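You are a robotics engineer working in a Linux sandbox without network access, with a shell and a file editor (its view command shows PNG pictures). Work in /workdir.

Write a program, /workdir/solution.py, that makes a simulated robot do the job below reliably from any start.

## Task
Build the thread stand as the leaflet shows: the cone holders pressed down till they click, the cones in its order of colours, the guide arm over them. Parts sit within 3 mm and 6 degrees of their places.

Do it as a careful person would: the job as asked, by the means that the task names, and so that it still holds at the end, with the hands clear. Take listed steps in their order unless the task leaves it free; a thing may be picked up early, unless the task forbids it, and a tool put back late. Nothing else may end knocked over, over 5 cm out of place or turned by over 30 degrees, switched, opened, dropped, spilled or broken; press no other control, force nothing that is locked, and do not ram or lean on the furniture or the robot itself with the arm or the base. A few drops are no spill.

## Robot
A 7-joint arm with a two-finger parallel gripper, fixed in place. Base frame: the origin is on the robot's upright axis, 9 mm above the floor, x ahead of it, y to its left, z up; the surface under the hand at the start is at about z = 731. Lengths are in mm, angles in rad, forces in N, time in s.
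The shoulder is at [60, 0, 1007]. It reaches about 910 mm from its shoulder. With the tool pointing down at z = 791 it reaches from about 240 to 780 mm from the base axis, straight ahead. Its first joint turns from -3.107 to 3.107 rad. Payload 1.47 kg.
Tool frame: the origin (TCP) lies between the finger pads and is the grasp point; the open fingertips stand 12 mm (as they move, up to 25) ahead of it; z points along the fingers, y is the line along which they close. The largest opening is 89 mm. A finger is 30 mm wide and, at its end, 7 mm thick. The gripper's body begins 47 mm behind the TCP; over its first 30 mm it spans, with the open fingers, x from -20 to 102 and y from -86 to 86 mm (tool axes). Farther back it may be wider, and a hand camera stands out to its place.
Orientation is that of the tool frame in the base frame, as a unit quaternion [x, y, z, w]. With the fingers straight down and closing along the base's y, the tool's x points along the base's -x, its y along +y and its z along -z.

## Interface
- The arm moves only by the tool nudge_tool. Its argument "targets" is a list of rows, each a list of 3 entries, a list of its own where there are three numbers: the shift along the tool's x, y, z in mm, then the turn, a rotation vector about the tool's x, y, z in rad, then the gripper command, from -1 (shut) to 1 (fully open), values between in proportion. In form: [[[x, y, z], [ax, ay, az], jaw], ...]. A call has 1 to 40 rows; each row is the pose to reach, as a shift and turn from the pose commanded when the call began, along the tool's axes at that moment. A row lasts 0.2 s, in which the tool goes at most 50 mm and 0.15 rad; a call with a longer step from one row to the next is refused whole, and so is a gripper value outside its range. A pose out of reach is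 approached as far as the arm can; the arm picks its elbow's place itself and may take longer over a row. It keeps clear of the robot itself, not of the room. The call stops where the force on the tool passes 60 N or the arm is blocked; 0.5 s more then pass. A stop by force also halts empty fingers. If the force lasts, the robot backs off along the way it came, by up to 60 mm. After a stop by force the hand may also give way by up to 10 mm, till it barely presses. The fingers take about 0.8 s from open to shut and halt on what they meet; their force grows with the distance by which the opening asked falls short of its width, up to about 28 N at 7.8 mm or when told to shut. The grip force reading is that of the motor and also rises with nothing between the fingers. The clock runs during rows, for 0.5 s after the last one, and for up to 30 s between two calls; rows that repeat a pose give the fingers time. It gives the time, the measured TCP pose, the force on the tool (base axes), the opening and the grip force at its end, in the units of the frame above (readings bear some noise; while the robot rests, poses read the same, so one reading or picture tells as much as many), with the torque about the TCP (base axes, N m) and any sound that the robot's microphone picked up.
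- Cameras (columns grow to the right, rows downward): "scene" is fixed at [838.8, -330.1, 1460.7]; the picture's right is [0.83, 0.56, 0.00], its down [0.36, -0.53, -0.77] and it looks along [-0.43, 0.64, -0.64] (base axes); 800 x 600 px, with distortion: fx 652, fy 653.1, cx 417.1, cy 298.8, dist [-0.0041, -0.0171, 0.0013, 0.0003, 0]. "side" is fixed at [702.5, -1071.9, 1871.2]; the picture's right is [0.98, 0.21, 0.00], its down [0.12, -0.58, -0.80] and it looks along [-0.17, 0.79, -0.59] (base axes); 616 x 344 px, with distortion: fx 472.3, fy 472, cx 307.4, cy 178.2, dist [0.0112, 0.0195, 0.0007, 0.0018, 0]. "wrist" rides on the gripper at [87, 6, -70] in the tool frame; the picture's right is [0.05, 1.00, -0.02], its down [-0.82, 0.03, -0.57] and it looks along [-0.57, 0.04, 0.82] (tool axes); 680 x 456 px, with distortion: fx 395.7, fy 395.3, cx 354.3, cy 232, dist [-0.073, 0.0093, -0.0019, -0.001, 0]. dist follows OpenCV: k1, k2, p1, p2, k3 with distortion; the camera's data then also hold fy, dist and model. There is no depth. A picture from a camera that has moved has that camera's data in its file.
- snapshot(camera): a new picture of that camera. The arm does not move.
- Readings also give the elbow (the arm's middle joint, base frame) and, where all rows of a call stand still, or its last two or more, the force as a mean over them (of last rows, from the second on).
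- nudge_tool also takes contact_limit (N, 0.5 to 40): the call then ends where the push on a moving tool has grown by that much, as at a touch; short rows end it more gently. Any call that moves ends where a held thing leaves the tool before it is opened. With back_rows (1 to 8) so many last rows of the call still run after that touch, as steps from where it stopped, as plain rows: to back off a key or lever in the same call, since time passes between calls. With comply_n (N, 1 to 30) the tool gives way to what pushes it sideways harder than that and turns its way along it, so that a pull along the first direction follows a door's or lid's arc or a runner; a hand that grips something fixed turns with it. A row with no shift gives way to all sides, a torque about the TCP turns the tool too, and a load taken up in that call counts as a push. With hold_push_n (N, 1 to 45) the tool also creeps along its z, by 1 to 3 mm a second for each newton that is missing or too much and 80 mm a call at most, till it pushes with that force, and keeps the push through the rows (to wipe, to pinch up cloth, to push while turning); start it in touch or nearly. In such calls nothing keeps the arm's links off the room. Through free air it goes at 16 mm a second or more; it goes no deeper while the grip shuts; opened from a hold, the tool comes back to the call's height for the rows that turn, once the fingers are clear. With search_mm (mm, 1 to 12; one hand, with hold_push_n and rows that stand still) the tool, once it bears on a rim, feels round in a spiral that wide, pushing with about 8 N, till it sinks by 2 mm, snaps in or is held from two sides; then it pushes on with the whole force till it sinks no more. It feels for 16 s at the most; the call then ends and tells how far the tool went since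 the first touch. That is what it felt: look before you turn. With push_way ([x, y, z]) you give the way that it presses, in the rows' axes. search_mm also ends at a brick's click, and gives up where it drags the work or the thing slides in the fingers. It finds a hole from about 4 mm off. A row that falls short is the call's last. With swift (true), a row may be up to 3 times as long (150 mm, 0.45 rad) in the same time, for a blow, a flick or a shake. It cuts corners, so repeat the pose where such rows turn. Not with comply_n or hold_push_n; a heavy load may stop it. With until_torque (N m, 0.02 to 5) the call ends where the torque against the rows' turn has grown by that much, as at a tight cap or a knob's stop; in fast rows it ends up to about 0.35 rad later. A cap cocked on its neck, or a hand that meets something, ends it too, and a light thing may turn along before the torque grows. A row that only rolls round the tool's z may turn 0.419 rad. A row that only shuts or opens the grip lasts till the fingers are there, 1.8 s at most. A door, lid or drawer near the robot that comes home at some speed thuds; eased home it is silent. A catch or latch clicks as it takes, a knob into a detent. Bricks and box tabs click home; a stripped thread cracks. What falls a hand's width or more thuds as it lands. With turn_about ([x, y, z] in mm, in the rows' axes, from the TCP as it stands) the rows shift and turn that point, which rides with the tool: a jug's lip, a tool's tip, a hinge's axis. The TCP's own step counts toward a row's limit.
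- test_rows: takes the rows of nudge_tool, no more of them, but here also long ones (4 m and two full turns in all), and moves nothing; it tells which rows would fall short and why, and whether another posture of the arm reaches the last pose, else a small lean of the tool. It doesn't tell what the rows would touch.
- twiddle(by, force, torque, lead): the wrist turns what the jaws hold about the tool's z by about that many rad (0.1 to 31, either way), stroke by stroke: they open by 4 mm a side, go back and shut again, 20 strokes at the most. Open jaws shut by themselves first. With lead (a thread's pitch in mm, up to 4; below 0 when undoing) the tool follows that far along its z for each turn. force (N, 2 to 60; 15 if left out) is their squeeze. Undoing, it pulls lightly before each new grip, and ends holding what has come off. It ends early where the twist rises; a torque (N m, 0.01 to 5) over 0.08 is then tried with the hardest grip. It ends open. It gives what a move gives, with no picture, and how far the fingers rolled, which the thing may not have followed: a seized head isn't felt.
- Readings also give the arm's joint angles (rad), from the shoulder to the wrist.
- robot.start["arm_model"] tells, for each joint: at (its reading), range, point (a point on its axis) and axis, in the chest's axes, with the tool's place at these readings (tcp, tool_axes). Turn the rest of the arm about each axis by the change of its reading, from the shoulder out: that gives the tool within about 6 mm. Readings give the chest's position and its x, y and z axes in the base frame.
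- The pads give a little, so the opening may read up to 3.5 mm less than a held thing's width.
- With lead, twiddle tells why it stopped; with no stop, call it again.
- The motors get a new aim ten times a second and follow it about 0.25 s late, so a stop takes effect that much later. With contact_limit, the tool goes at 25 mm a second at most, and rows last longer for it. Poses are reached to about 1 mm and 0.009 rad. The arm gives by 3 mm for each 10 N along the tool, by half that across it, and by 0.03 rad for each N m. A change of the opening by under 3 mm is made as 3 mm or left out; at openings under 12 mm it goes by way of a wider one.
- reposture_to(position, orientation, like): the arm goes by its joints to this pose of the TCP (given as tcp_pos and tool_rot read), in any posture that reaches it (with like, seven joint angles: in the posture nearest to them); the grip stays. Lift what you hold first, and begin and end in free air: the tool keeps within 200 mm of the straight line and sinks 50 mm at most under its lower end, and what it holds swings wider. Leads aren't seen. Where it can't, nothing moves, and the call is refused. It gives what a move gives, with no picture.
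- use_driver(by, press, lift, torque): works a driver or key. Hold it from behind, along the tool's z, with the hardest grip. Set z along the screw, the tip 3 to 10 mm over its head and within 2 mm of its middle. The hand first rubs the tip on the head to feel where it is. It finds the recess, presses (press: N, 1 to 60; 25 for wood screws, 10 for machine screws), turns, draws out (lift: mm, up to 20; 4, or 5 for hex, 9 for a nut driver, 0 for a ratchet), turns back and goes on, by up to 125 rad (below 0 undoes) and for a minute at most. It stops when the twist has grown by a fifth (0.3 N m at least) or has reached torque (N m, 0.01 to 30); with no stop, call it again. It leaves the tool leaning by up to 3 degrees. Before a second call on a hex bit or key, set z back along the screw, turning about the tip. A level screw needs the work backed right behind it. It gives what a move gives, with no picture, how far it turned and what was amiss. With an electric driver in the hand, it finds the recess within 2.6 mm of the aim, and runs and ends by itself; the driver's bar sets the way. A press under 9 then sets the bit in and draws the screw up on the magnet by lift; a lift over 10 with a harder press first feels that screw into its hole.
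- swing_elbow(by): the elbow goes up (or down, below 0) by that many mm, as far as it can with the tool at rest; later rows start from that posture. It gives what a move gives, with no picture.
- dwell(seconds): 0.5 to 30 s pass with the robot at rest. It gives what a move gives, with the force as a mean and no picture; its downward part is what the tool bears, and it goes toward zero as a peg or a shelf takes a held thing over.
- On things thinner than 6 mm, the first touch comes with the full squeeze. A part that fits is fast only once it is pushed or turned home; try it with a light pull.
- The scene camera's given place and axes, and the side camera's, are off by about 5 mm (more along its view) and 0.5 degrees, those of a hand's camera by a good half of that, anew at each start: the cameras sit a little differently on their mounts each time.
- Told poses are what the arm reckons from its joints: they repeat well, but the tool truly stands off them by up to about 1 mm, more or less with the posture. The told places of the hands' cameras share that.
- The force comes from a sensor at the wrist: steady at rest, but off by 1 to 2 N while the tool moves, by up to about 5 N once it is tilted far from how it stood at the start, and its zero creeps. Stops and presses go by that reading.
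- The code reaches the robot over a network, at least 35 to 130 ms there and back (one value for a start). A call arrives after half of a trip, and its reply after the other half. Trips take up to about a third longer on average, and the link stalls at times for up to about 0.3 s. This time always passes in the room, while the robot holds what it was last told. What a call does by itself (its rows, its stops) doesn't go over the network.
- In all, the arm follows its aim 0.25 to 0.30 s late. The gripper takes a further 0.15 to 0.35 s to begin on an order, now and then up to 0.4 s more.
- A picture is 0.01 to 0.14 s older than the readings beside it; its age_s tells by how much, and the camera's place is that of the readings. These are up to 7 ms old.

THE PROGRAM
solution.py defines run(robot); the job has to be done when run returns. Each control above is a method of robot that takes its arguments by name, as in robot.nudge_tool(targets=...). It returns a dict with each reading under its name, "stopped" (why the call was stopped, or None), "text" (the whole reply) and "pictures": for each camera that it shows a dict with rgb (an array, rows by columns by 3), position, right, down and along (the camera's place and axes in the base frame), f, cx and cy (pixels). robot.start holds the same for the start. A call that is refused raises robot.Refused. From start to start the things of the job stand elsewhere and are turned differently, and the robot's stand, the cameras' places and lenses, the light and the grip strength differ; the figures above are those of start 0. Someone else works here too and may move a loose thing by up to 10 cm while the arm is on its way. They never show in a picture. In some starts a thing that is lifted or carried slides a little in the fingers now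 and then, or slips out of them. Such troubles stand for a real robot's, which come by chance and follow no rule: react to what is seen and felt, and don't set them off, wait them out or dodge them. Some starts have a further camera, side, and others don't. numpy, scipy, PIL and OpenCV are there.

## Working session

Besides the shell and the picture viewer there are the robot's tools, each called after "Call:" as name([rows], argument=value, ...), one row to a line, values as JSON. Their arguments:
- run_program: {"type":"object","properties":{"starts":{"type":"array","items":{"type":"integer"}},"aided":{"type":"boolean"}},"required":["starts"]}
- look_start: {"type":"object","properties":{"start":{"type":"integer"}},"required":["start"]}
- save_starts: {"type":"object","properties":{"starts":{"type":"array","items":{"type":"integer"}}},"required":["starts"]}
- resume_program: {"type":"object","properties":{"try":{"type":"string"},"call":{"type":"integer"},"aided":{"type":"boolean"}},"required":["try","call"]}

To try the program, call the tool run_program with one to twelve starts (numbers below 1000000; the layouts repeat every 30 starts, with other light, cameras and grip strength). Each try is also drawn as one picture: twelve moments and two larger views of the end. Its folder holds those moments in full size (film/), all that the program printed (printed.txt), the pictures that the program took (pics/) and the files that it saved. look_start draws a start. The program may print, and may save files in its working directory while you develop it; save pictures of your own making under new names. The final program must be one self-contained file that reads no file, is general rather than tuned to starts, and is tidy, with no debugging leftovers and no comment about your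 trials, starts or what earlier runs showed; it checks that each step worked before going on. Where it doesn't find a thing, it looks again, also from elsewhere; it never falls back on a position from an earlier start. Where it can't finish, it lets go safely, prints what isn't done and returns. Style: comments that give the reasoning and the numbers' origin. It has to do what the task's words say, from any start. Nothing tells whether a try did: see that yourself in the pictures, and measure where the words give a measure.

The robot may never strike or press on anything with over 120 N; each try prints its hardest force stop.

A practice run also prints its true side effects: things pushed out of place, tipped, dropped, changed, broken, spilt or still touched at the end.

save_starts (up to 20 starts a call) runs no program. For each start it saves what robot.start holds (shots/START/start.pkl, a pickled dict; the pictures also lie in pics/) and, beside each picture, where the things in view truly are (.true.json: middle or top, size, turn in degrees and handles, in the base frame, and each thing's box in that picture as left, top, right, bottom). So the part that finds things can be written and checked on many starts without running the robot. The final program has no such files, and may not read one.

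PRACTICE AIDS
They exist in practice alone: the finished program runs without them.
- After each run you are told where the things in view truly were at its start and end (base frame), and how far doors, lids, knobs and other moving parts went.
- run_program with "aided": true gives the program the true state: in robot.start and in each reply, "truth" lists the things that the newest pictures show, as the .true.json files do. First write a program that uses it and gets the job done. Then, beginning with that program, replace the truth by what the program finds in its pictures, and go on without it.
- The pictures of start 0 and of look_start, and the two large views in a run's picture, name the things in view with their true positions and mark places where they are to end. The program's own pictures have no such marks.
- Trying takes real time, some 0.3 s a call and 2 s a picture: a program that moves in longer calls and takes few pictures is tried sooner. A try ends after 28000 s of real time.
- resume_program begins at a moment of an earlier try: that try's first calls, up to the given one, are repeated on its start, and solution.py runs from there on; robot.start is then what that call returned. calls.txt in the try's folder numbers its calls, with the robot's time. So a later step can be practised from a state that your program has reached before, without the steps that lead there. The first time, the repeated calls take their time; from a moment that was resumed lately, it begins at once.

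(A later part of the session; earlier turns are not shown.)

```bash
cd /workdir && cat src/00_head.py src/10_view.py src/20_shape.py src/25_fit.py
```

```text
"""Build the thread stand: dishes, cushions, holders, cones, mast, guide arm."""

import contextlib
import copy
import functools
import itertools

import cv2
import numpy as np
from scipy.spatial import cKDTree
from scipy.spatial.transform import Rotation


class Trouble(Exception):
    """A step did not work; the message says what was seen or felt."""


class Lost(Trouble):
    """The fingers no longer hold their part."""


class Stuck(Exception):
    """A step that trying again won't mend."""


# ---------------------------------------------------------------- geometry

UP = np.array([0.0, 0.0, 1.0])


def turn(vector):
    return Rotation.from_rotvec(vector).as_matrix()


def turn_of(matrix):
    return Rotation.from_matrix(matrix).as_rotvec()


def about_z(angle):
    return turn([0.0, 0.0, angle])


def wrap(angle, period=2 * np.pi):
    return (angle + period / 2) % period - period / 2


def norm(v):
    return np.linalg.norm(v, axis=-1)


def unit(v):
    return v / np.maximum(norm(v), 1e-9)[..., None]


def level(angle):
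    return np.array([np.cos(angle), np.sin(angle), 0.0])


def bearing(v):
    return np.arctan2(v[1], v[0])


def shortest_turn(a, b):
    """The least rotation that takes the unit vector a to b."""
    return turn(unit(np.cross(a, b)) * np.arccos(np.clip(a @ b, -1, 1)))


def lattice(*ranges):
    """All combinations of the values in the ranges, one to a row."""
    return np.array(list(itertools.product(*ranges)), float)


def span(limit, step):
    return step * np.arange(-round(limit / step), round(limit / step) + 1)


class Pose:
    """A place p and axes R; pose @ pose chains two, pose(points) maps points."""

    def __init__(self, p=(0, 0, 0), R=None):
        self.p = np.array(p, float)
        self.R = np.eye(3) if R is None else np.array(R, float)

    def __matmul__(self, other):
        return Pose(self(other.p), self.R @ other.R)

    def __call__(self, points):
        return np.asarray(points, float) @ self.R.T + self.p

    def inverse(self):
        return Pose(-self.p @ self.R, self.R.T)

    def shifted(self, by):
        return Pose(self.p + by, self.R)

    def at_height(self, z):
        return Pose([self.p[0], self.p[1], z], self.R)

    @property
    def yaw(self):
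        return bearing(self.R[:, 0])

    @property
    def tilt(self):
        return np.arccos(np.clip(self.R[2, 2], -1, 1))


# ---------------------------------------------------------------- pictures

def told_pose(picture):
    axes = np.column_stack([picture[k] for k in ("right", "down", "along")])
    return Pose(picture["position"], turn(turn_of(axes)))


class View:
    """A picture of the wrist camera, with the camera's place."""

    def __init__(self, picture, tool, opening, mount):
        self.rgb, self.tool, self.opening = picture["rgb"], tool, opening
        self.size = np.array(self.rgb.shape[1::-1])
        self.focal = np.array([picture["f"], picture.get("fy", picture["f"])])
        self.centre = np.array([picture["cx"], picture["cy"]])
        self.dist = np.array(picture.get("dist", np.zeros(5)), float)
        self.told = told_pose(picture)
        self.remount(mount)
        # The square root evens out the contrast of edges on dark and on bright parts.
        self.tone = cv2.GaussianBlur(np.sqrt(self.rgb.astype(np.float32) + 4), (0, 0), 0.7)
        self.slopes, self.paint = {}, {}

    def remount(self, mount):
        """Correct the told place by the camera's shift and turn on its bracket."""
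        self.camera = self.told @ Pose(mount[:3], turn(mount[3:6]))

    def project(self, points):
        c = (np.asarray(points, float) - self.camera.p) @ self.camera.R
        # Clipped because the distortion polynomial folds back far outside the picture.
        xy = np.clip(c[..., :2] / np.maximum(c[..., 2:], 1.0), -1.4, 1.4)
        x, y = xy[..., 0], xy[..., 1]
        k1, k2, p1, p2, k3 = self.dist
        r = x * x + y * y
        g = 1 + r * (k1 + r * (k2 + r * k3))
        bent = np.stack([x * g + 2 * p1 * x * y + p2 * (r + 2 * x * x),
                         y * g + 2 * p2 * x * y + p1 * (r + 2 * y * y)], -1)
        return bent * self.focal + self.centre

    def rays(self, pixels):
        """Lines of sight in the camera's own axes."""
        flat = ((np.asarray(pixels, float) - self.centre) / self.focal).reshape(-1, 1, 2)
        xy = cv2.undistortPoints(flat, np.eye(3), self.dist).reshape(-1, 2)
        return np.column_stack([xy, np.ones(len(xy))])

    def hit(self, rays, z):
        """Where these lines of sight reach the height z."""
        way = rays @ self.camera.R.T
        return self.camera.p + way * ((z - self.camera.p[2]) / np.minimum(way[:, 2:], -1e-3))

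    def inside(self, pixels, margin=3):
        return np.all((pixels > margin) & (pixels < self.size - 1 - margin), axis=-1)


def sample(image, pixels):
    """The image's values at an array of pixels of any shape; 0 outside the picture."""
    flat = pixels.reshape(-1, 2).astype(np.float32)
    grid = np.pad(flat, ((0, 1024 - len(flat) % 1024), (0, 0))).reshape(-1, 1024, 2)
    values = cv2.remap(image, grid, None, cv2.INTER_LINEAR).reshape((-1,) + image.shape[2:])
    return values[:len(flat)].reshape(pixels.shape[:-1] + image.shape[2:])


# ---------------------------------------------------------------- shapes and their fit to pictures

class Shape:
    """A part as convex solids, which hide things, and the edges that it shows."""

    def __init__(self):
        self.solids = []       # each a list of planes (nx, ny, nz, d); inside is n.x < d
        self.corners = []      # the vertices of each solid
        self.flanks = []       # round solids, whose outline depends on the viewpoint
        self.edges = np.zeros((0, 6))   # point and tangent
        self.skin = []         # points all over each solid, for keeping clear of it

    def line(self, a, b, count=None):
        a, b = np.array(a, float), np.array(b, float)
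        count = count or int(np.clip(norm(b - a) / 4, 8, 64))
        points = a + (np.arange(count)[:, None] + 0.5) / count * (b - a)
        self.edges = np.vstack([self.edges, np.hstack([points, np.tile(unit(b - a), (count, 1))])])
        return self

    def ring(self, r, z, x=0.0, y=0.0, count=None):
        a = np.linspace(0, 2 * np.pi, count or int(np.clip(4 * r, 12, 48)), endpoint=False)
        rows = np.column_stack([x + r * np.cos(a), y + r * np.sin(a), z + 0 * a,
                                -np.sin(a), np.cos(a), 0 * a])
        self.edges = np.vstack([self.edges, rows])
        return self

    def frame(self, x0, x1, y0, y1, z, count=None):
        loop = [(x0, y0, z), (x1, y0, z), (x1, y1, z), (x0, y1, z)]
        for i in range(4):
            self.line(loop[i - 1], loop[i], count)
        return self

    def box(self, x0, x1, y0, y1, z0, z1, count=None):
        self.solids.append(np.column_stack([np.vstack([np.eye(3), -np.eye(3)]),
                                            [x1, y1, z1, -x0, -y0, -z0]]))
        self.corners.append(np.array(list(itertools.product((x0, x1), (y0, y1), (z0, z1)))))
        grid = lattice(*(np.linspace(a, b, int(np.clip((b - a) / 6, 2, 30)))
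                         for a, b in ((x0, x1), (y0, y1), (z0, z1))))
        self.skin.append(grid[np.any((grid == [x0, y0, z0]) | (grid == [x1, y1, z1]), axis=1)])
        for x, y in itertools.product((x0, x1), (y0, y1)):
            self.line((x, y, z0), (x, y, z1), count)
        return self.frame(x0, x1, y0, y1, z1, count)

    def cone(self, r0, z0, r1, z1, x=0.0, y=0.0):
        out = np.array([level(a) for a in np.linspace(0, 2 * np.pi, 24, endpoint=False)])
        low, high = [x, y, z0] + r0 * out, [x, y, z1] + r1 * out
        normals = unit(out * (z1 - z0) + UP * (r0 - r1))
        sides = np.column_stack([normals, np.sum(normals * low, axis=1)])
        self.solids.append(np.vstack([sides, [0, 0, 1, z1], [0, 0, -1, -z0]]))
        self.corners.append(np.vstack([low, high]))
        self.skin.append(np.vstack(np.linspace(low, high, int(2 + (z1 - z0) / 10))))
        if z1 - z0 > 15:
            self.flanks.append((x, y, r0, z0, r1, z1))
        return self

    def joined(self, other, at):
        """This shape with the other standing at that point."""
        both = copy.copy(self)
        both.edges = np.vstack([self.edges, other.edges + [*at, 0, 0, 0]])
        both.solids = self.solids + [planes + np.outer(planes[:, :3] @ at, [0, 0, 0, 1])
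                                     for planes in other.solids]
        return both

    def outline(self, eye):
        """All edges, with the lines along which sight from eye grazes the round solids."""
        rows = [self.edges]
        for x, y, r0, z0, r1, z1 in self.flanks:
            to_eye = eye - [x, y, z0]
            ratio = (r0 + (r1 - r0) * to_eye[2] / (z1 - z0)) / max(norm(to_eye[:2]), 1e-6)
            for side in (-1, 1) if abs(ratio) < 0.95 else ():
                out = level(bearing(to_eye) + side * np.arccos(ratio))
                rows.append(Shape().line([x, y, z0] + r0 * out, [x, y, z1] + r1 * out, 14).edges)
        return np.vstack(rows)

    def hides(self, points, eye, grow=-0.4):
        """Which points lie behind the shape. Shrunk a little, it spares its own front edges."""
        hidden = np.zeros(len(points), bool)
        for planes in self.solids:
            gap = planes[:, 3] + grow - points @ planes[:, :3].T
            rate = (eye - points) @ planes[:, :3].T
            when = gap / np.where(np.abs(rate) < 1e-9, 1e-9, rate)
            enter = np.where(rate <= -1e-9, when, 0).max(axis=1)
            leave = np.where(rate > -1e-9, when, 1).min(axis=1)
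            hidden |= enter < leave
        return hidden

    def distance(self, points):
        """A lower bound of each point's distance from the shape."""
        return np.min([(points @ s[:, :3].T - s[:, 3]).max(axis=1) for s in self.solids], axis=0)


class Body:
    """A shape at a pose, in a size of its own."""

    def __init__(self, kind, pose, scale=1.0, shape=None):
        self.kind, self.pose, self.scale = kind, pose, scale
        self.shape = shape or SHAPES[kind]

    def moved(self, pose):
        return Body(self.kind, pose, self.scale, self.shape)

    def world(self, points):
        return self.pose(np.asarray(points, float) * self.scale)

    def own(self, points):
        return self.pose.inverse()(points) / self.scale

    def hides(self, points, eye, grow):
        return self.shape.hides(self.own(points), self.own(eye), grow)

    def distance(self, points):
        return self.shape.distance(self.own(points)) * self.scale

    def corners(self):
        return self.world(np.vstack(self.shape.corners))

    def middle(self):
        own = np.vstack(self.shape.corners)
        return self.world((own.min(axis=0) + own.max(axis=0)) / 2)

    def edges_in(self, view, others=()):
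        """The edge points (own frame) that this picture can show."""
        eye = self.own(view.camera.p)
        edges = self.shape.outline(eye)
        edges = edges[view.inside(view.project(self.world(edges[:, :3])), 5)]
        edges = edges[~self.shape.hides(edges[:, :3], eye)]
        # Counted as a little more shut, the pads don't pass for the edges of what they hold.
        for other in [fingers(view.tool, max(view.opening - 3, 0)), *others]:
            edges = edges[~other.hides(self.world(edges[:, :3]), view.camera.p, 1.0)]
        return edges

    def trace(self, view, edges):
        """The pixels of these edge points and the edges' directions in the picture."""
        pixels = view.project(self.world(edges[:, :3]))
        return pixels, unit(view.project(self.world(edges[:, :3] + 0.1 * edges[:, 3:])) - pixels)

    def silhouette(self, view):
        mask = np.zeros(view.rgb.shape[:2], np.uint8)
        for corners in self.shape.corners:
            hull = cv2.convexHull(np.round(8 * view.project(self.world(corners))).astype(np.int32))
            cv2.fillConvexPoly(mask, hull, 1, shift=3)
        return mask


def tip_ahead(opening):
    """How far the fingertips stand ahead of the TCP. They swing on links 55 mm long, which
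    gives the stated 12 mm when open and 25 mm at the most."""
    return np.sqrt(55.0 ** 2 - (opening / 2 - 9) ** 2) - 30.0


@functools.lru_cache(maxsize=None)
def finger_shape(opening):
    half, tip, shape = opening / 2, tip_ahead(opening), Shape()
    for thick, z0, z1 in ((8, tip - 12, tip), (14, tip - 38, tip - 12), (33, tip - 68, tip - 38)):
        shape.box(-15.5, 15.5, half, half + thick, z0, z1)
        shape.box(-15.5, 15.5, -half - thick, -half, z0, z1)
    return shape


def fingers(tool, opening):
    return Body("fingers", tool, shape=finger_shape(round(opening)))


def contrast_across(view, pixels, along, reach):
    """Edge strength at half-pixel steps across each edge, averaged over 5 px along it."""
    across = along[:, ::-1] * [1, -1]
    steps = np.arange(-reach - 1, reach + 1.01, 0.5)
    grid = (pixels[:, None, None] + steps[:, None, None] * across[:, None, None]
            + np.array([-2.0, 0.0, 2.0])[:, None] * along[:, None, None])
    profile = sample(view.tone, np.clip(grid, 0, view.size - 1)).mean(axis=2)
    return steps[1:-1], across, norm(profile[:, 2:] - profile[:, :-2])


def match_edges(body, view, others, reach):
    """For each visible edge point: the nearest clear edge of the picture, and its weight."""
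    edges = body.edges_in(view, others)
    if len(edges) == 0:
        return edges, np.zeros((0, 2)), np.zeros((0, 2)), np.zeros(0)
    pixels, along = body.trace(view, edges)
    steps, across, strength = contrast_across(view, pixels, along, reach)
    a, b, c = strength[:, :-2], strength[:, 1:-1], strength[:, 2:]
    merit = (b >= a) * (b > c) * b / (b + 0.6) * np.exp(-0.5 * (steps[1:-1] / (0.8 * reach)) ** 2)
    best = merit.argmax(axis=1)
    a, b, c, merit = (v[np.arange(len(best)), best] for v in (a, b, c, merit))
    offset = steps[1:-1][best] + np.clip(0.25 * (a - c) / np.minimum(a + c - 2 * b, -1e-6), -1, 1)
    # Grain alone gives a strength of about 0.1; from 0.5 on an edge counts fully.
    weight = (merit > 0) * np.clip((b - 0.12) / 0.38, 0, 1)
    return edges, pixels + offset[:, None] * across, across, weight


def varied(body, step, axes):
    """The body shifted by step[:3], turned by step[3:6] (both in these axes), grown by step[6]."""
    pose = Pose(body.pose.p + axes @ step[:3], turn(axes @ step[3:6]) @ body.pose.R)
    return Body(body.kind, pose, body.scale + step[6], body.shape)


def refine(body, views, slack, others=(), axes=np.eye(3), reaches=(5, 3, 2, 2),
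           mount=None, guides=None):
    """Least-squares fit of the body's edges to the pictures' edges.

    slack is how far each entry of the step in varied() may be off, 0 for what is known. Six
    more entries free the camera's mount, which is then corrected in place. guides, one body for
    each picture, tell where to look for the edges in the first round.
    """
    slack = np.array(slack, float)
    free, step = np.flatnonzero(slack), np.zeros(len(slack))
    if mount is not None:
        step[7:] = mount

    def misses(step, matches):
        trial = varied(body, step, axes)
        for view in views if mount is not None else ():
            view.remount(step[7:])
        return np.concatenate([np.sum((view.project(trial.world(edges[:, :3])) - seen) * across, 1)
                               for view, (edges, seen, across, _) in zip(views, matches)])

    for reach in reaches:
        matches = [match_edges(guide, view, others, reach) for view, guide
                   in zip(views, guides or [varied(body, step, axes)] * len(views))]
        outlier, guides = 10 if guides else reach / 3, None
        strength = np.concatenate([m[3] for m in matches])
        for _ in range(3):
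            miss = misses(step, matches)
            slopes = np.column_stack([misses(step + 1e-3 * slack * (np.arange(len(step)) == i),
                                             matches) - miss for i in free]) / 1e-3
            # Neighbouring points err together, so each counts as good to 2 px only.
            weighted = slopes.T * strength / (1 + (miss / outlier) ** 2) / 4
            step[free] -= slack[free] * np.linalg.solve(
                weighted @ slopes + np.eye(len(free)), weighted @ miss + step[free] / slack[free])
        misses(step, matches)
    if mount is not None:
        mount[:] = step[7:]
    return varied(body, step, axes)


def support(body, views, others=()):
    """The share of the body's visible edges that the pictures show within about a pixel."""
    votes = [np.zeros(3)]
    for view in views:
        edges, seen, _, weight = match_edges(body, view, others, 2.5)
        miss = norm(view.project(body.world(edges[:, :3])) - seen)
        votes.append(weight * np.exp(-0.5 * miss ** 2))
    return np.concatenate(votes).mean()


def best_of(trials, views, others=()):
    return max(trials, key=lambda body: support(body, views, others))


def in_the_way(body, views, others):
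    """Those of the others that may hide the body, or would if it stood 20 mm off."""
    points = body.world(np.vstack(body.shape.skin))[::3]
    return [o for o in others if any(o.hides(points, v.camera.p, 20.0).any() for v in views)]


def edge_likeness(view, pixels, along, blur):
    """How much each row of pixels looks like an edge that runs the given way, 0 to 1."""
    if blur not in view.slopes:
        view.slopes[blur] = np.gradient(cv2.GaussianBlur(view.tone, (0, 0), blur), axis=(0, 1))
    slope_y, slope_x = view.slopes[blur]
    edge = blur * norm(sample(slope_x, pixels) * along[..., 1:]
                       - sample(slope_y, pixels) * along[..., :1])
    return (edge / (edge + 0.3)).mean(axis=1)


def scan(body, views, turns, shifts, others=(), pivot=None, blur=1.5, keep=4):
    """Try every turn with every shift; the few bodies whose edges lie best on the pictures'."""
    pivot = body.pose.p if pivot is None else pivot
    turned = [body.moved(Pose(pivot + R @ (body.pose.p - pivot), R @ body.pose.R)) for R in turns]
    score = np.zeros((len(turns), len(shifts)))
    for view, (i, trial) in itertools.product(views, enumerate(turned)):
        edges = trial.edges_in(view, others)
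        if len(edges):
            pixels = view.project(trial.world(edges[:, :3]) + shifts[:, None])
            score[i] += edge_likeness(view, pixels, trial.trace(view, edges)[1], blur)
    best = []
    for _ in range(keep):
        i, j = np.unravel_index(score.argmax(), score.shape)
        best.append(turned[i].moved(turned[i].pose.shifted(shifts[j])))
        score[max(i - 1, 0):i + 2, norm(shifts - shifts[j]) < 2.5] = 0
    return best
```

```bash
cd /workdir && cat src/30_parts.py src/40_arm.py
```

```text
# ---------------------------------------------------------------- the parts
# Measured from close pictures, in mm, for a base 260 mm long. A set differs from these by one
# common factor, which is measured on its base. A part's origin is under its hole, on its foot.

PLATE_TOP, PIN_TOP, PIN_PITCH = 11.6, 90.5, 86.7
SOCKET_Y, SOCKET_TOP = 59.7, 50.1       # the socket stands behind the middle pin
DISH_FLOOR, MAST_HALF = 4.3, 6.4
REST_HALF, REST_FLOOR, REST_TOP = 38.5, 7.6, 34.7
CONES = ("gold", "rust", "navy")
HEIGHT = {"dish": 10.5, "cushion": 9.6, "holder": 40.4, "mast": 241.0, "guide": 29.8,
          **dict.fromkeys(CONES, 104.0)}
COUNT = {"dish": 3, "cushion": 3, "holder": 3, "gold": 1, "rust": 1, "navy": 1,
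         "guide": 1, "rest": 1, "mast": 1}
NAME = {"dish": "dish", "cushion": "cushion", "holder": "cone holder", "mast": "mast",
        "rest": "mast's rest", "guide": "guide arm", **{c: c + " cone" for c in CONES}}
# The height of each part's foot over the bench when it is in its place.
SEAT = {"dish": 13.3, "cushion": 17.6, "holder": 27.3, "mast": 13.3, **dict.fromkeys(CONES, 27.0)}
CAP_DEPTH = 24.0                        # how far the mast goes into the guide arm's cap
PAGE_WIDTH, PAGE_HEIGHT, PAGE_SLOPE = 420.0, 306.0, np.radians(60.0)   # the same for all sets


def make_shapes():
    base = Shape().box(-130, 130, -41.4, 83.7, 0, PLATE_TOP)
    base.box(-13.6, 13.6, SOCKET_Y - 13.6, SOCKET_Y + 13.6, PLATE_TOP, SOCKET_TOP, 8)
    base.frame(-6.8, 6.8, SOCKET_Y - 6.8, SOCKET_Y + 6.8, SOCKET_TOP - 0.3, 8)
    guide = Shape().box(-11.5, 11.5, -11.5, 11.5, 0, HEIGHT["guide"])
    guide.frame(-11.5, 11.5, -11.5, 11.5, 0)
    guide.box(-98.2, 98.2, -SOCKET_Y - 9.6, -SOCKET_Y + 9.6, 0, 5.8)
    guide.box(-5.8, 5.8, -SOCKET_Y + 9.6, -11.5, 0, 5.8)
    for x in (-PIN_PITCH, 0, PIN_PITCH):
        base.cone(3.7, PLATE_TOP, 3.7, PIN_TOP - 0.1, x).ring(1.9, PIN_TOP, x)
        guide.ring(5.9, 7.2, x, -SOCKET_Y)
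    cone = Shape().cone(21, 0, 27, 11).cone(27, 11, 19.3, 95.2).cone(13.3, 95.2, 12.6, 104)
    cone.ring(27, 11).ring(19.3, 95.2).ring(12.6, 104).ring(9.8, 104)
    dish = Shape().cone(28.7, 0, 28.7, 10.5).ring(28.7, 0).ring(28.7, 10.5).ring(26, 10.5)
    dish.ring(4.3, 0).ring(4.3, DISH_FLOOR)
    upturned = copy.copy(dish)
    dish.solids = Shape().cone(28.7, 0, 28.7, DISH_FLOOR).solids    # one can look into it
    square = (-MAST_HALF, MAST_HALF) * 2
    fallen = Shape().box(*square, 0, HEIGHT["mast"], 5).frame(*square, 0, 5)
    for x, y in lattice(square[:2], square[:2]):
        fallen.line((x, y, 0), (x, y, HEIGHT["mast"]), 24)
    return {
        "dish": dish, "base": base, "guide": guide, **dict.fromkeys(CONES, cone),
        "upturned dish": upturned, "fallen mast": fallen,
        "cushion": Shape().cone(24.9, 0, 24.9, 9.6).ring(24.9, 0).ring(24.9, 9.6).ring(4.4, 9.6),
        "holder": Shape().cone(19.3, 0, 15, 40.4).ring(19.3, 0).ring(15, 40.4).ring(4.1, 40.4),
        "mast": Shape().box(*square, 0, HEIGHT["mast"], 16),
        "rest": Shape().box(-REST_HALF, REST_HALF, -REST_HALF, REST_HALF, 0, REST_FLOOR)
                       .box(-13, 13, -13, 13, REST_FLOOR, REST_TOP, 1),
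        "leaflet": Shape().box(-PAGE_WIDTH / 2, PAGE_WIDTH / 2, 0, PAGE_HEIGHT, -2, 0),
    }


def squashed(shape, share):
    """The shape as it looks when the fingers have squeezed it to this share of its width."""
    narrow = copy.copy(shape)
    narrow.edges = shape.edges * [1, share, 1, 1, share, 1]
    narrow.solids = [planes / [1, share, 1, 1] for planes in shape.solids]
    narrow.corners = [corners * [1, share, 1] for corners in shape.corners]
    return narrow


SHAPES = make_shapes()
PAINT = {"dish": "black", "rest": "black", "cushion": "teal", "holder": "white", "base": "slate",
         "gold": "gold", "rust": "red", "guide": "red", "navy": "navy"}
SYMMETRY = {"base": np.pi, "guide": 2 * np.pi, "rest": np.pi / 2, "mast": np.pi / 2}


# ---------------------------------------------------------------- finding parts by their colour

def ramp(value, low, high):
    return np.clip((value - low) / (high - low), 0, 1)


def tints(view):
    """Per pixel the logarithms of red/green, of blue/green and of green."""
    logs = np.log(cv2.GaussianBlur(view.rgb.astype(np.float32), (0, 0), 1.2) + 6)
    return np.dstack([logs[..., 0] - logs[..., 1], logs[..., 2] - logs[..., 1], logs[..., 1]])


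def bench_tint(views, middle):
    """The commonest tint round the middle of the work, which is that of the bench top."""
    points = middle + lattice(span(300, 6), span(300, 6), [0])
    values = []
    for view in views:
        pixels = view.project(points)
        values.append(sample(tints(view), pixels[view.inside(pixels)])[:, :2])
    values = np.vstack(values)
    # The top is greener than the floor and the leaflet, so the search begins on the green side.
    tint = np.median(values[values.sum(axis=1) < np.median(values.sum(axis=1))], axis=0)
    for _ in range(5):
        tint = np.median(values[norm(values - tint) < 0.05], axis=0)
    return tint


def paints(view, tint):
    """For each paint a map, 0 to 1, of where it shows.

    All is relative to the bench top, which takes out the light and the camera's cast. The
    limits lie between the paints' measured ranges.
    """
    values = tints(view)
    off = norm(values[..., :2] - tint)
    bench = np.median(values[(off < max(0.04, np.percentile(off, 3)))], axis=0)
    red, blue, light = np.moveaxis(values - bench, 2, 0)
    cool = blue - red
    warm = ramp(-cool, 0.45, 0.85)
    yellow = ramp((1 - np.exp(blue)) / np.maximum(np.exp(red) - np.exp(blue), 0.05), 0.40, 0.50)
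    teal = ramp(-red - 2 * blue, 0.0, 0.12) * ramp(-red, 0.07, 0.16)
    navy = ramp(cool, 0.28, 0.45) * ramp(-light, 0.45, 0.85) * (1 - teal)
    # White is less green than the bench; its lit side is lighter, its shaded side yellower.
    white = ramp(red + 0.12 * np.maximum(light, 0) - 0.3 * np.minimum(blue, 0), 0.025, 0.055)
    white *= ramp(light, -0.9, -0.5) * ramp(cool, -0.5, -0.3) * ramp(-cool, -0.14, -0.06)
    maps = {
        "black": ramp(-light, 0.35, 0.75) * ramp(-cool, -0.20, -0.10) * ramp(cool, -0.6, -0.35),
        "slate": ramp(cool, 0.07, 0.16) * ramp(-light, -0.1, 0.1) * (1 - teal) * (1 - navy / 2),
        "teal": teal, "navy": navy, "gold": warm * yellow, "red": warm * (1 - yellow),
        "white": white, "bench": 1 - ramp(off, 0.035, 0.07),
    }
    return {name: value.astype(np.float32) for name, value in maps.items()}


def slide_onto(body, view, paint, pad):
    """Slide the body over the bench to where its silhouette is fullest of its paint and the
    band round it emptiest. paint is the map padded by pad px. Gives (score, body)."""
    pixels = view.project(body.corners())
    reach = int(np.clip(0.35 * np.ptp(pixels, axis=0).max(), 8, 60))
    band = max(3, reach // 5)
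    low = np.floor(pixels.min(axis=0)).astype(int) - band - 1
    high = np.ceil(pixels.max(axis=0)).astype(int) + band + 1
    if np.any(low - reach < -pad) or np.any(high + reach > view.size + pad):
        return 0.0, body
    layers = []
    for corners in body.shape.corners:
        hull = cv2.convexHull((8 * (view.project(body.world(corners)) - low)).astype(np.int32))
        layers.append(cv2.fillConvexPoly(np.zeros((high - low)[::-1], np.uint8), hull, 1, shift=3))
    inner = np.max(layers, axis=0)
    outer = cv2.dilate(inner, cv2.getStructuringElement(cv2.MORPH_ELLIPSE, (2 * band + 1,) * 2))
    outer -= inner
    if body.kind in CONES:
        inner -= layers[-1]     # the tube's end has another colour than the thread
    template = (inner / max(inner.sum(), 1) - 0.8 * outer / outer.sum()).astype(np.float32)
    (x0, y0), (x1, y1) = low - reach + pad, high + reach + pad
    _, score, _, at = cv2.minMaxLoc(cv2.matchTemplate(paint[y0:y1, x0:x1], template, cv2.TM_CCORR))
    middle = body.middle()
    there = view.hit(view.rays(view.project(middle) + np.array(at) - reach), middle[2])[0]
    return score, body.moved(body.pose.shifted(there - middle))


def spot(view, model, yaws, wanted, others=()):
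    """Where the picture may show this model, turned by any of the yaws: [(score, body)].

    wanted(point) limits the search. The model's pose gives its height and how it lies.
    """
    pad, paint = 400, view.paint[PAINT[model.kind]].copy()
    # What is hidden or outside the picture speaks neither for a part nor against it.
    hidden = cv2.dilate(np.max([b.silhouette(view) for b in
                                [fingers(view.tool, view.opening), *others]], axis=0),
                        np.ones((9, 9))) > 0
    paint[hidden] = 0
    height = model.middle()[2]
    girth = {"guide": 25, "base": 150}.get(model.kind, 40)
    sigma = 0.25 * girth * view.focal[0] / max(view.camera.p[2] - height, 100)
    soft = cv2.GaussianBlur(cv2.resize(paint, None, fx=0.25, fy=0.25, interpolation=cv2.INTER_AREA),
                            (0, 0), sigma / 4)
    peaks = (soft >= cv2.dilate(soft, np.ones((2 * int(sigma / 4) + 3,) * 2))) & (soft > 0.3)
    seeds = np.argwhere(peaks)[np.argsort(-soft[peaks])][:, ::-1] * 4 + 1.5
    paint[hidden] = 0.4
    paint = np.pad(paint, pad, constant_values=0.4)
    found = []
    for seed in view.hit(view.rays(seeds), height) if len(seeds) else ():
        if not wanted(seed) or any(s > 0.6 and b.distance(seed[None])[0] < 15 for s, b in found):
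            continue
        trials = []
        for yaw in yaws:
            body = model.moved(Pose(model.pose.p, about_z(yaw) @ model.pose.R))
            trials.append(slide_onto(body.moved(body.pose.shifted(seed - body.middle())),
                                     view, paint, pad))
        # A second slide, now that the silhouette is drawn from the right viewpoint.
        trials = sorted(trials, key=lambda t: -t[0])[:4]
        found.append(max((slide_onto(b, view, paint, pad) for _, b in trials), key=lambda t: t[0]))
    return sorted([(s, b) for s, b in found if s > 0.35 and wanted(b.middle())],
                  key=lambda t: -t[0])


# ---------------------------------------------------------------- the arm

WIDE_OPEN = 89.0


def hand_axes(heading, lean=0.0):
    """Fingers down, the camera on the side given by heading, the fingers leaning that way."""
    return about_z(heading) @ turn([0, -lean, 0]) @ np.diag([1.0, -1.0, -1.0])


def between(a, b, share):
    return Pose(a.p + share * (b.p - a.p), turn(share * turn_of(b.R @ a.R.T)) @ a.R)


def to_segment(points, a, b):
    share = np.clip((points - a) @ (b - a) / ((b - a) @ (b - a)), 0, 1)
    return norm(points - a - share[:, None] * (b - a))


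class Arm:
    """Moves and readings in the base frame, and the arm's reach and bulk."""

    def __init__(self, robot):
        self.robot, self.jaw, self.heard = robot, 1.0, ""
        self.mount = np.zeros(6)
        self.read(robot.start)
        # Rows count from the commanded pose, which is reckoned from so many readings.
        self.aim, self.readings = self.tool, 1
        model = robot.start["arm_model"]
        points, axes = np.array(model["point"]), np.array(model["axis"])
        self.shoulder = points[1] + robot.start["chest position"]
        self.upper_arm, self.forearm = norm(points[3] - points[1]), norm(points[5] - points[3])
        self.wrist_back = (model["tcp"] - points[5]) @ axes[6]
        self.wrist_aside = norm(np.cross(model["tcp"] - points[5], axes[6]))
        self.crank = np.arccos(unit(points[5] - points[3]) @ axes[4])
        self.lens = self.tool.inverse() @ told_pose(robot.start["pictures"]["wrist"])

    def read(self, reply):
        self.reply = reply
        self.tool = Pose(reply["tcp_pos"], Rotation.from_quat(reply["tool_rot"]).as_matrix())
        self.force, self.opening = np.array(reply["ft_force"], float), reply["opening"]
        self.heard += str(reply.get("heard") or "")
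        return reply

    def look(self):
        picture = self.robot.snapshot(camera="wrist")["pictures"]["wrist"]
        return View(picture, told_pose(picture) @ self.lens.inverse(), self.opening, self.mount)

    # The shoulder's upright axis is the middle of these cylinder coordinates.

    def azimuth(self, p):
        return bearing(p - self.shoulder)

    def radius(self, p):
        return norm((p - self.shoulder)[..., :2])

    def place(self, radius, azimuth, z):
        return self.shoulder * [1, 1, 0] + radius * level(azimuth) + z * UP

    def coordinates(self, tool):
        """Radius, azimuth, height, two of lean, and roll. Roll 0 has the camera on the outside;
        the last joint has its stop where the roll is half a turn."""
        R = hand_axes(self.azimuth(tool.p)).T @ tool.R
        lean = shortest_turn(UP, R[:, 2])
        return np.array([self.radius(tool.p), self.azimuth(tool.p), tool.p[2],
                         *turn_of(lean)[:2], bearing((lean.T @ R)[:, 0])])

    def arc(self, start, goal, step, inward=0.0):
        """Poses from start to goal, round the shoulder and never through the last joint's stop.
        The middle of the way is drawn inward by so many mm."""
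        a, b = self.coordinates(start), self.coordinates(goal)
        d = np.abs(b - a)
        length = norm([d[0] + 2 * inward, max(a[0], b[0]) * d[1], d[2]])
        steps = max(1, int(np.ceil(max(length / step, (d[1] + norm(d[3:])) / 0.13))))
        way = np.linspace(a, b, steps + 1)
        way[:, 0] -= inward * np.sin(np.linspace(0, np.pi, steps + 1))
        return [Pose(self.place(*c[:3]), hand_axes(c[1]) @ turn([c[3], c[4], 0]) @ about_z(c[5]))
                for c in way[1:]]

    @staticmethod
    def line(start, goal, step):
        shift, spin = goal.p - start.p, turn_of(goal.R @ start.R.T)
        steps = max(1, int(np.ceil(max(norm(shift) / step, norm(spin) / 0.14))))
        return [between(start, goal, t) for t in np.linspace(0, 1, steps + 1)[1:]]

    def posture(self, tool):
        """With the elbow up: (spare reach in mm, elbow, wrist, the forearm's direction)."""
        z = tool.R[:, 2]
        outward = unit(np.cross(z, np.cross(level(self.azimuth(tool.p)), -UP)))
        aside = outward
        for _ in range(3):
            wrist = tool.p - self.wrist_back * z - self.wrist_aside * aside
            reach, way = norm(wrist - self.shoulder), unit(wrist - self.shoulder)
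            hinge = unit(np.cross(way, UP))
            rise = np.arccos(np.clip((self.upper_arm ** 2 + reach ** 2 - self.forearm ** 2)
                                     / (2 * self.upper_arm * reach), -1, 1))
            elbow = self.shoulder + self.upper_arm * turn(rise * hinge) @ way
            forearm = turn(-self.crank * hinge) @ unit(wrist - elbow)
            # The wrist's offset lies in the plane of forearm and tool.
            bend = forearm - (forearm @ z) * z
            aside = unit(bend * np.sign(bend @ outward) + 0.05 * outward)
        return self.upper_arm + self.forearm - reach, elbow, wrist, forearm

    def reaches(self, tool):
        # 8 mm keeps the elbow bent; 2.7 rad of roll keeps off the last joint's stop at 3.05.
        return self.posture(tool)[0] > 8 and abs(self.coordinates(tool)[5]) < 2.7

    def awkward(self, tool):
        """Whether the hand bends sideways or up from the forearm, which may turn the wrist over."""
        forearm = self.posture(tool)[3]
        return tool.R[:, 2] @ unit(np.cross(np.cross(UP, forearm), forearm)) < 0.2

    def twisted(self):
        """Whether the wrist has turned over or the elbow has sunk."""
        return (abs(self.reply["joint angles"][4]) > 1.5
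                or norm(self.posture(self.tool)[1] - self.reply["elbow"]) > 150)

    @functools.lru_cache(maxsize=None)
    def hand_shape(self, opening):
        """Fingers, knuckles and body as the task states them, then the camera and its bracket."""
        shape, (x, y, z), wide = Shape(), self.lens.p, max(opening / 2 + 42, 55)
        shape.solids += finger_shape(opening).solids
        shape.corners += finger_shape(opening).corners
        shape.box(-20, 20, -wide, wide, -90, -47).box(-52, 40, -55, 55, -160, -77)
        shape.box(x - 18, x + 30, y - 24, y + 24, z - 35, z + 12).box(35, x, -12, 12, -140, z - 12)
        return shape

    def hand(self, tool, opening):
        return Body("hand", tool, shape=self.hand_shape(round(opening)))

    def links(self, tool):
        """Wrist and forearm as rods: (one end, the other, radius)."""
        _, elbow, wrist, forearm = self.posture(tool)
        z = tool.R[:, 2]
        crook, knee = tool.p - self.wrist_back * z, wrist - 190 * forearm
        # The radii as the pictures show them, and 10 mm for the elbow's free choice.
        return ((tool.p - 150 * z, crook, 48), (crook, wrist, 70), (wrist, knee, 58),
                (knee, elbow, 70))

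    def room(self, tool, opening, points, floor, held=None):
        """The least distance of the hand, what it holds, wrist and forearm from these points, and
        of all but the fingers from the height floor. More than 60 mm counts as 60."""
        hand = self.hand(tool, opening)
        heights = [hand.world(corners)[:, 2].min() for corners in hand.shape.corners]
        gaps = [[60.0, min(heights[4:]) - floor]]
        gaps.append(hand.distance(points[norm(points - tool([0, 0, -70])) < 210]))
        for a, b, radius in self.links(tool):
            low = min(a[2], b[2]) - radius
            gaps += [[low - floor], to_segment(points[points[:, 2] > low - 60], a, b) - radius]
        if held is not None:
            load = held.moved(tool @ held.pose)
            gaps.append(load.distance(points[norm(points - load.middle()) < 190]))
        return np.concatenate(gaps).min()

    def follow(self, poses, **options):
        """Go through the poses. Gives the reason if the robot stopped on the way."""
        for first in range(0, len(poses), 40):
            batch = poses[first:first + 40]
            steps = [self.aim.inverse() @ pose for pose in batch]
            rows = [[s.p.tolist(), turn_of(s.R).tolist(), self.jaw] for s in steps]
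            stopped = self.read(self.robot.nudge_tool(targets=rows, **options))["stopped"]
            miss = norm(batch[-1].p - self.tool.p)
            short = miss > 6 and "out of reach" in self.reply["text"]
            self.aim = self.tool if stopped or short else batch[-1]
            if stopped or miss > 2:
                self.readings = 0
            if stopped and "left the tool" in stopped:
                raise Lost("it slipped out of the fingers")
            if short and not stopped:
                raise Trouble("the arm fell short of its goal")
            if stopped:
                return stopped
        return None

    def glide(self, stops, step=45.0):
        """Through free air, with a soft start and end, as a sudden halt overshoots."""
        poses = [self.aim]
        for stop in stops:
            if norm(stop.p - poses[-1].p) + 100 * norm(turn_of(stop.R @ poses[-1].R.T)) > 0.1:
                poses += self.line(poses[-1], stop, step)
        if len(poses) < 2:
            return
        start = [between(poses[0], poses[1], 0.35)]
        end = [between(poses[-2], poses[-1], t) for t in (0.6, 0.88, 1, 1)]
        stopped = self.follow(start + poses[1:-1] + end)
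        if stopped:
            raise Trouble(f"the arm was {stopped}")
        # Each move misses by its own half millimetre; their mean tells the commanded pose.
        self.readings += 1
        self.aim = between(self.aim, self.tool, 1 / min(self.readings, 6))

    def shift(self, by, step=30.0):
        self.glide([self.aim.shifted(by)], step)

    def lower(self, goal, limit, pace=5.0):
        """Go down to the goal by pace mm a row. True if a push of limit N ended it."""
        stopped = self.follow(self.line(self.aim, goal, pace), contact_limit=limit)
        if stopped and "row's line" in stopped:
            self.aim = goal.at_height(self.tool.p[2])
        return stopped is not None

    def raise_elbow(self):
        """Rows let the elbow wander sideways; room() reckons with it on top."""
        if norm(self.posture(self.tool)[1] - self.reply["elbow"]) > 40:
            self.read(self.robot.swing_elbow(by=200))

    def set_opening(self, opening):
        """The opening that the next rows ask for."""
        self.jaw = float(np.clip(2 * opening / WIDE_OPEN - 1, -1, 1))

    def grip(self, opening):
        self.set_opening(opening)
        self.read(self.robot.nudge_tool(targets=[[[0, 0, 0], [0, 0, 0], self.jaw]] * 3))

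    def repose(self, goal):
        """Go there by the joints, into the plain posture with the elbow up."""
        like = [float(self.azimuth(goal.p)), 0.0, 0.0, 1.8, 0.0, 1.2, self.coordinates(goal)[5].item()]
        try:
            self.read(self.robot.reposture_to(position=goal.p.tolist(), like=like,
                                              orientation=Rotation.from_matrix(goal.R).as_quat().tolist()))
            self.aim, self.readings = self.tool, 1
        except self.robot.Refused:
            self.glide(self.arc(self.aim, goal, 40))
```

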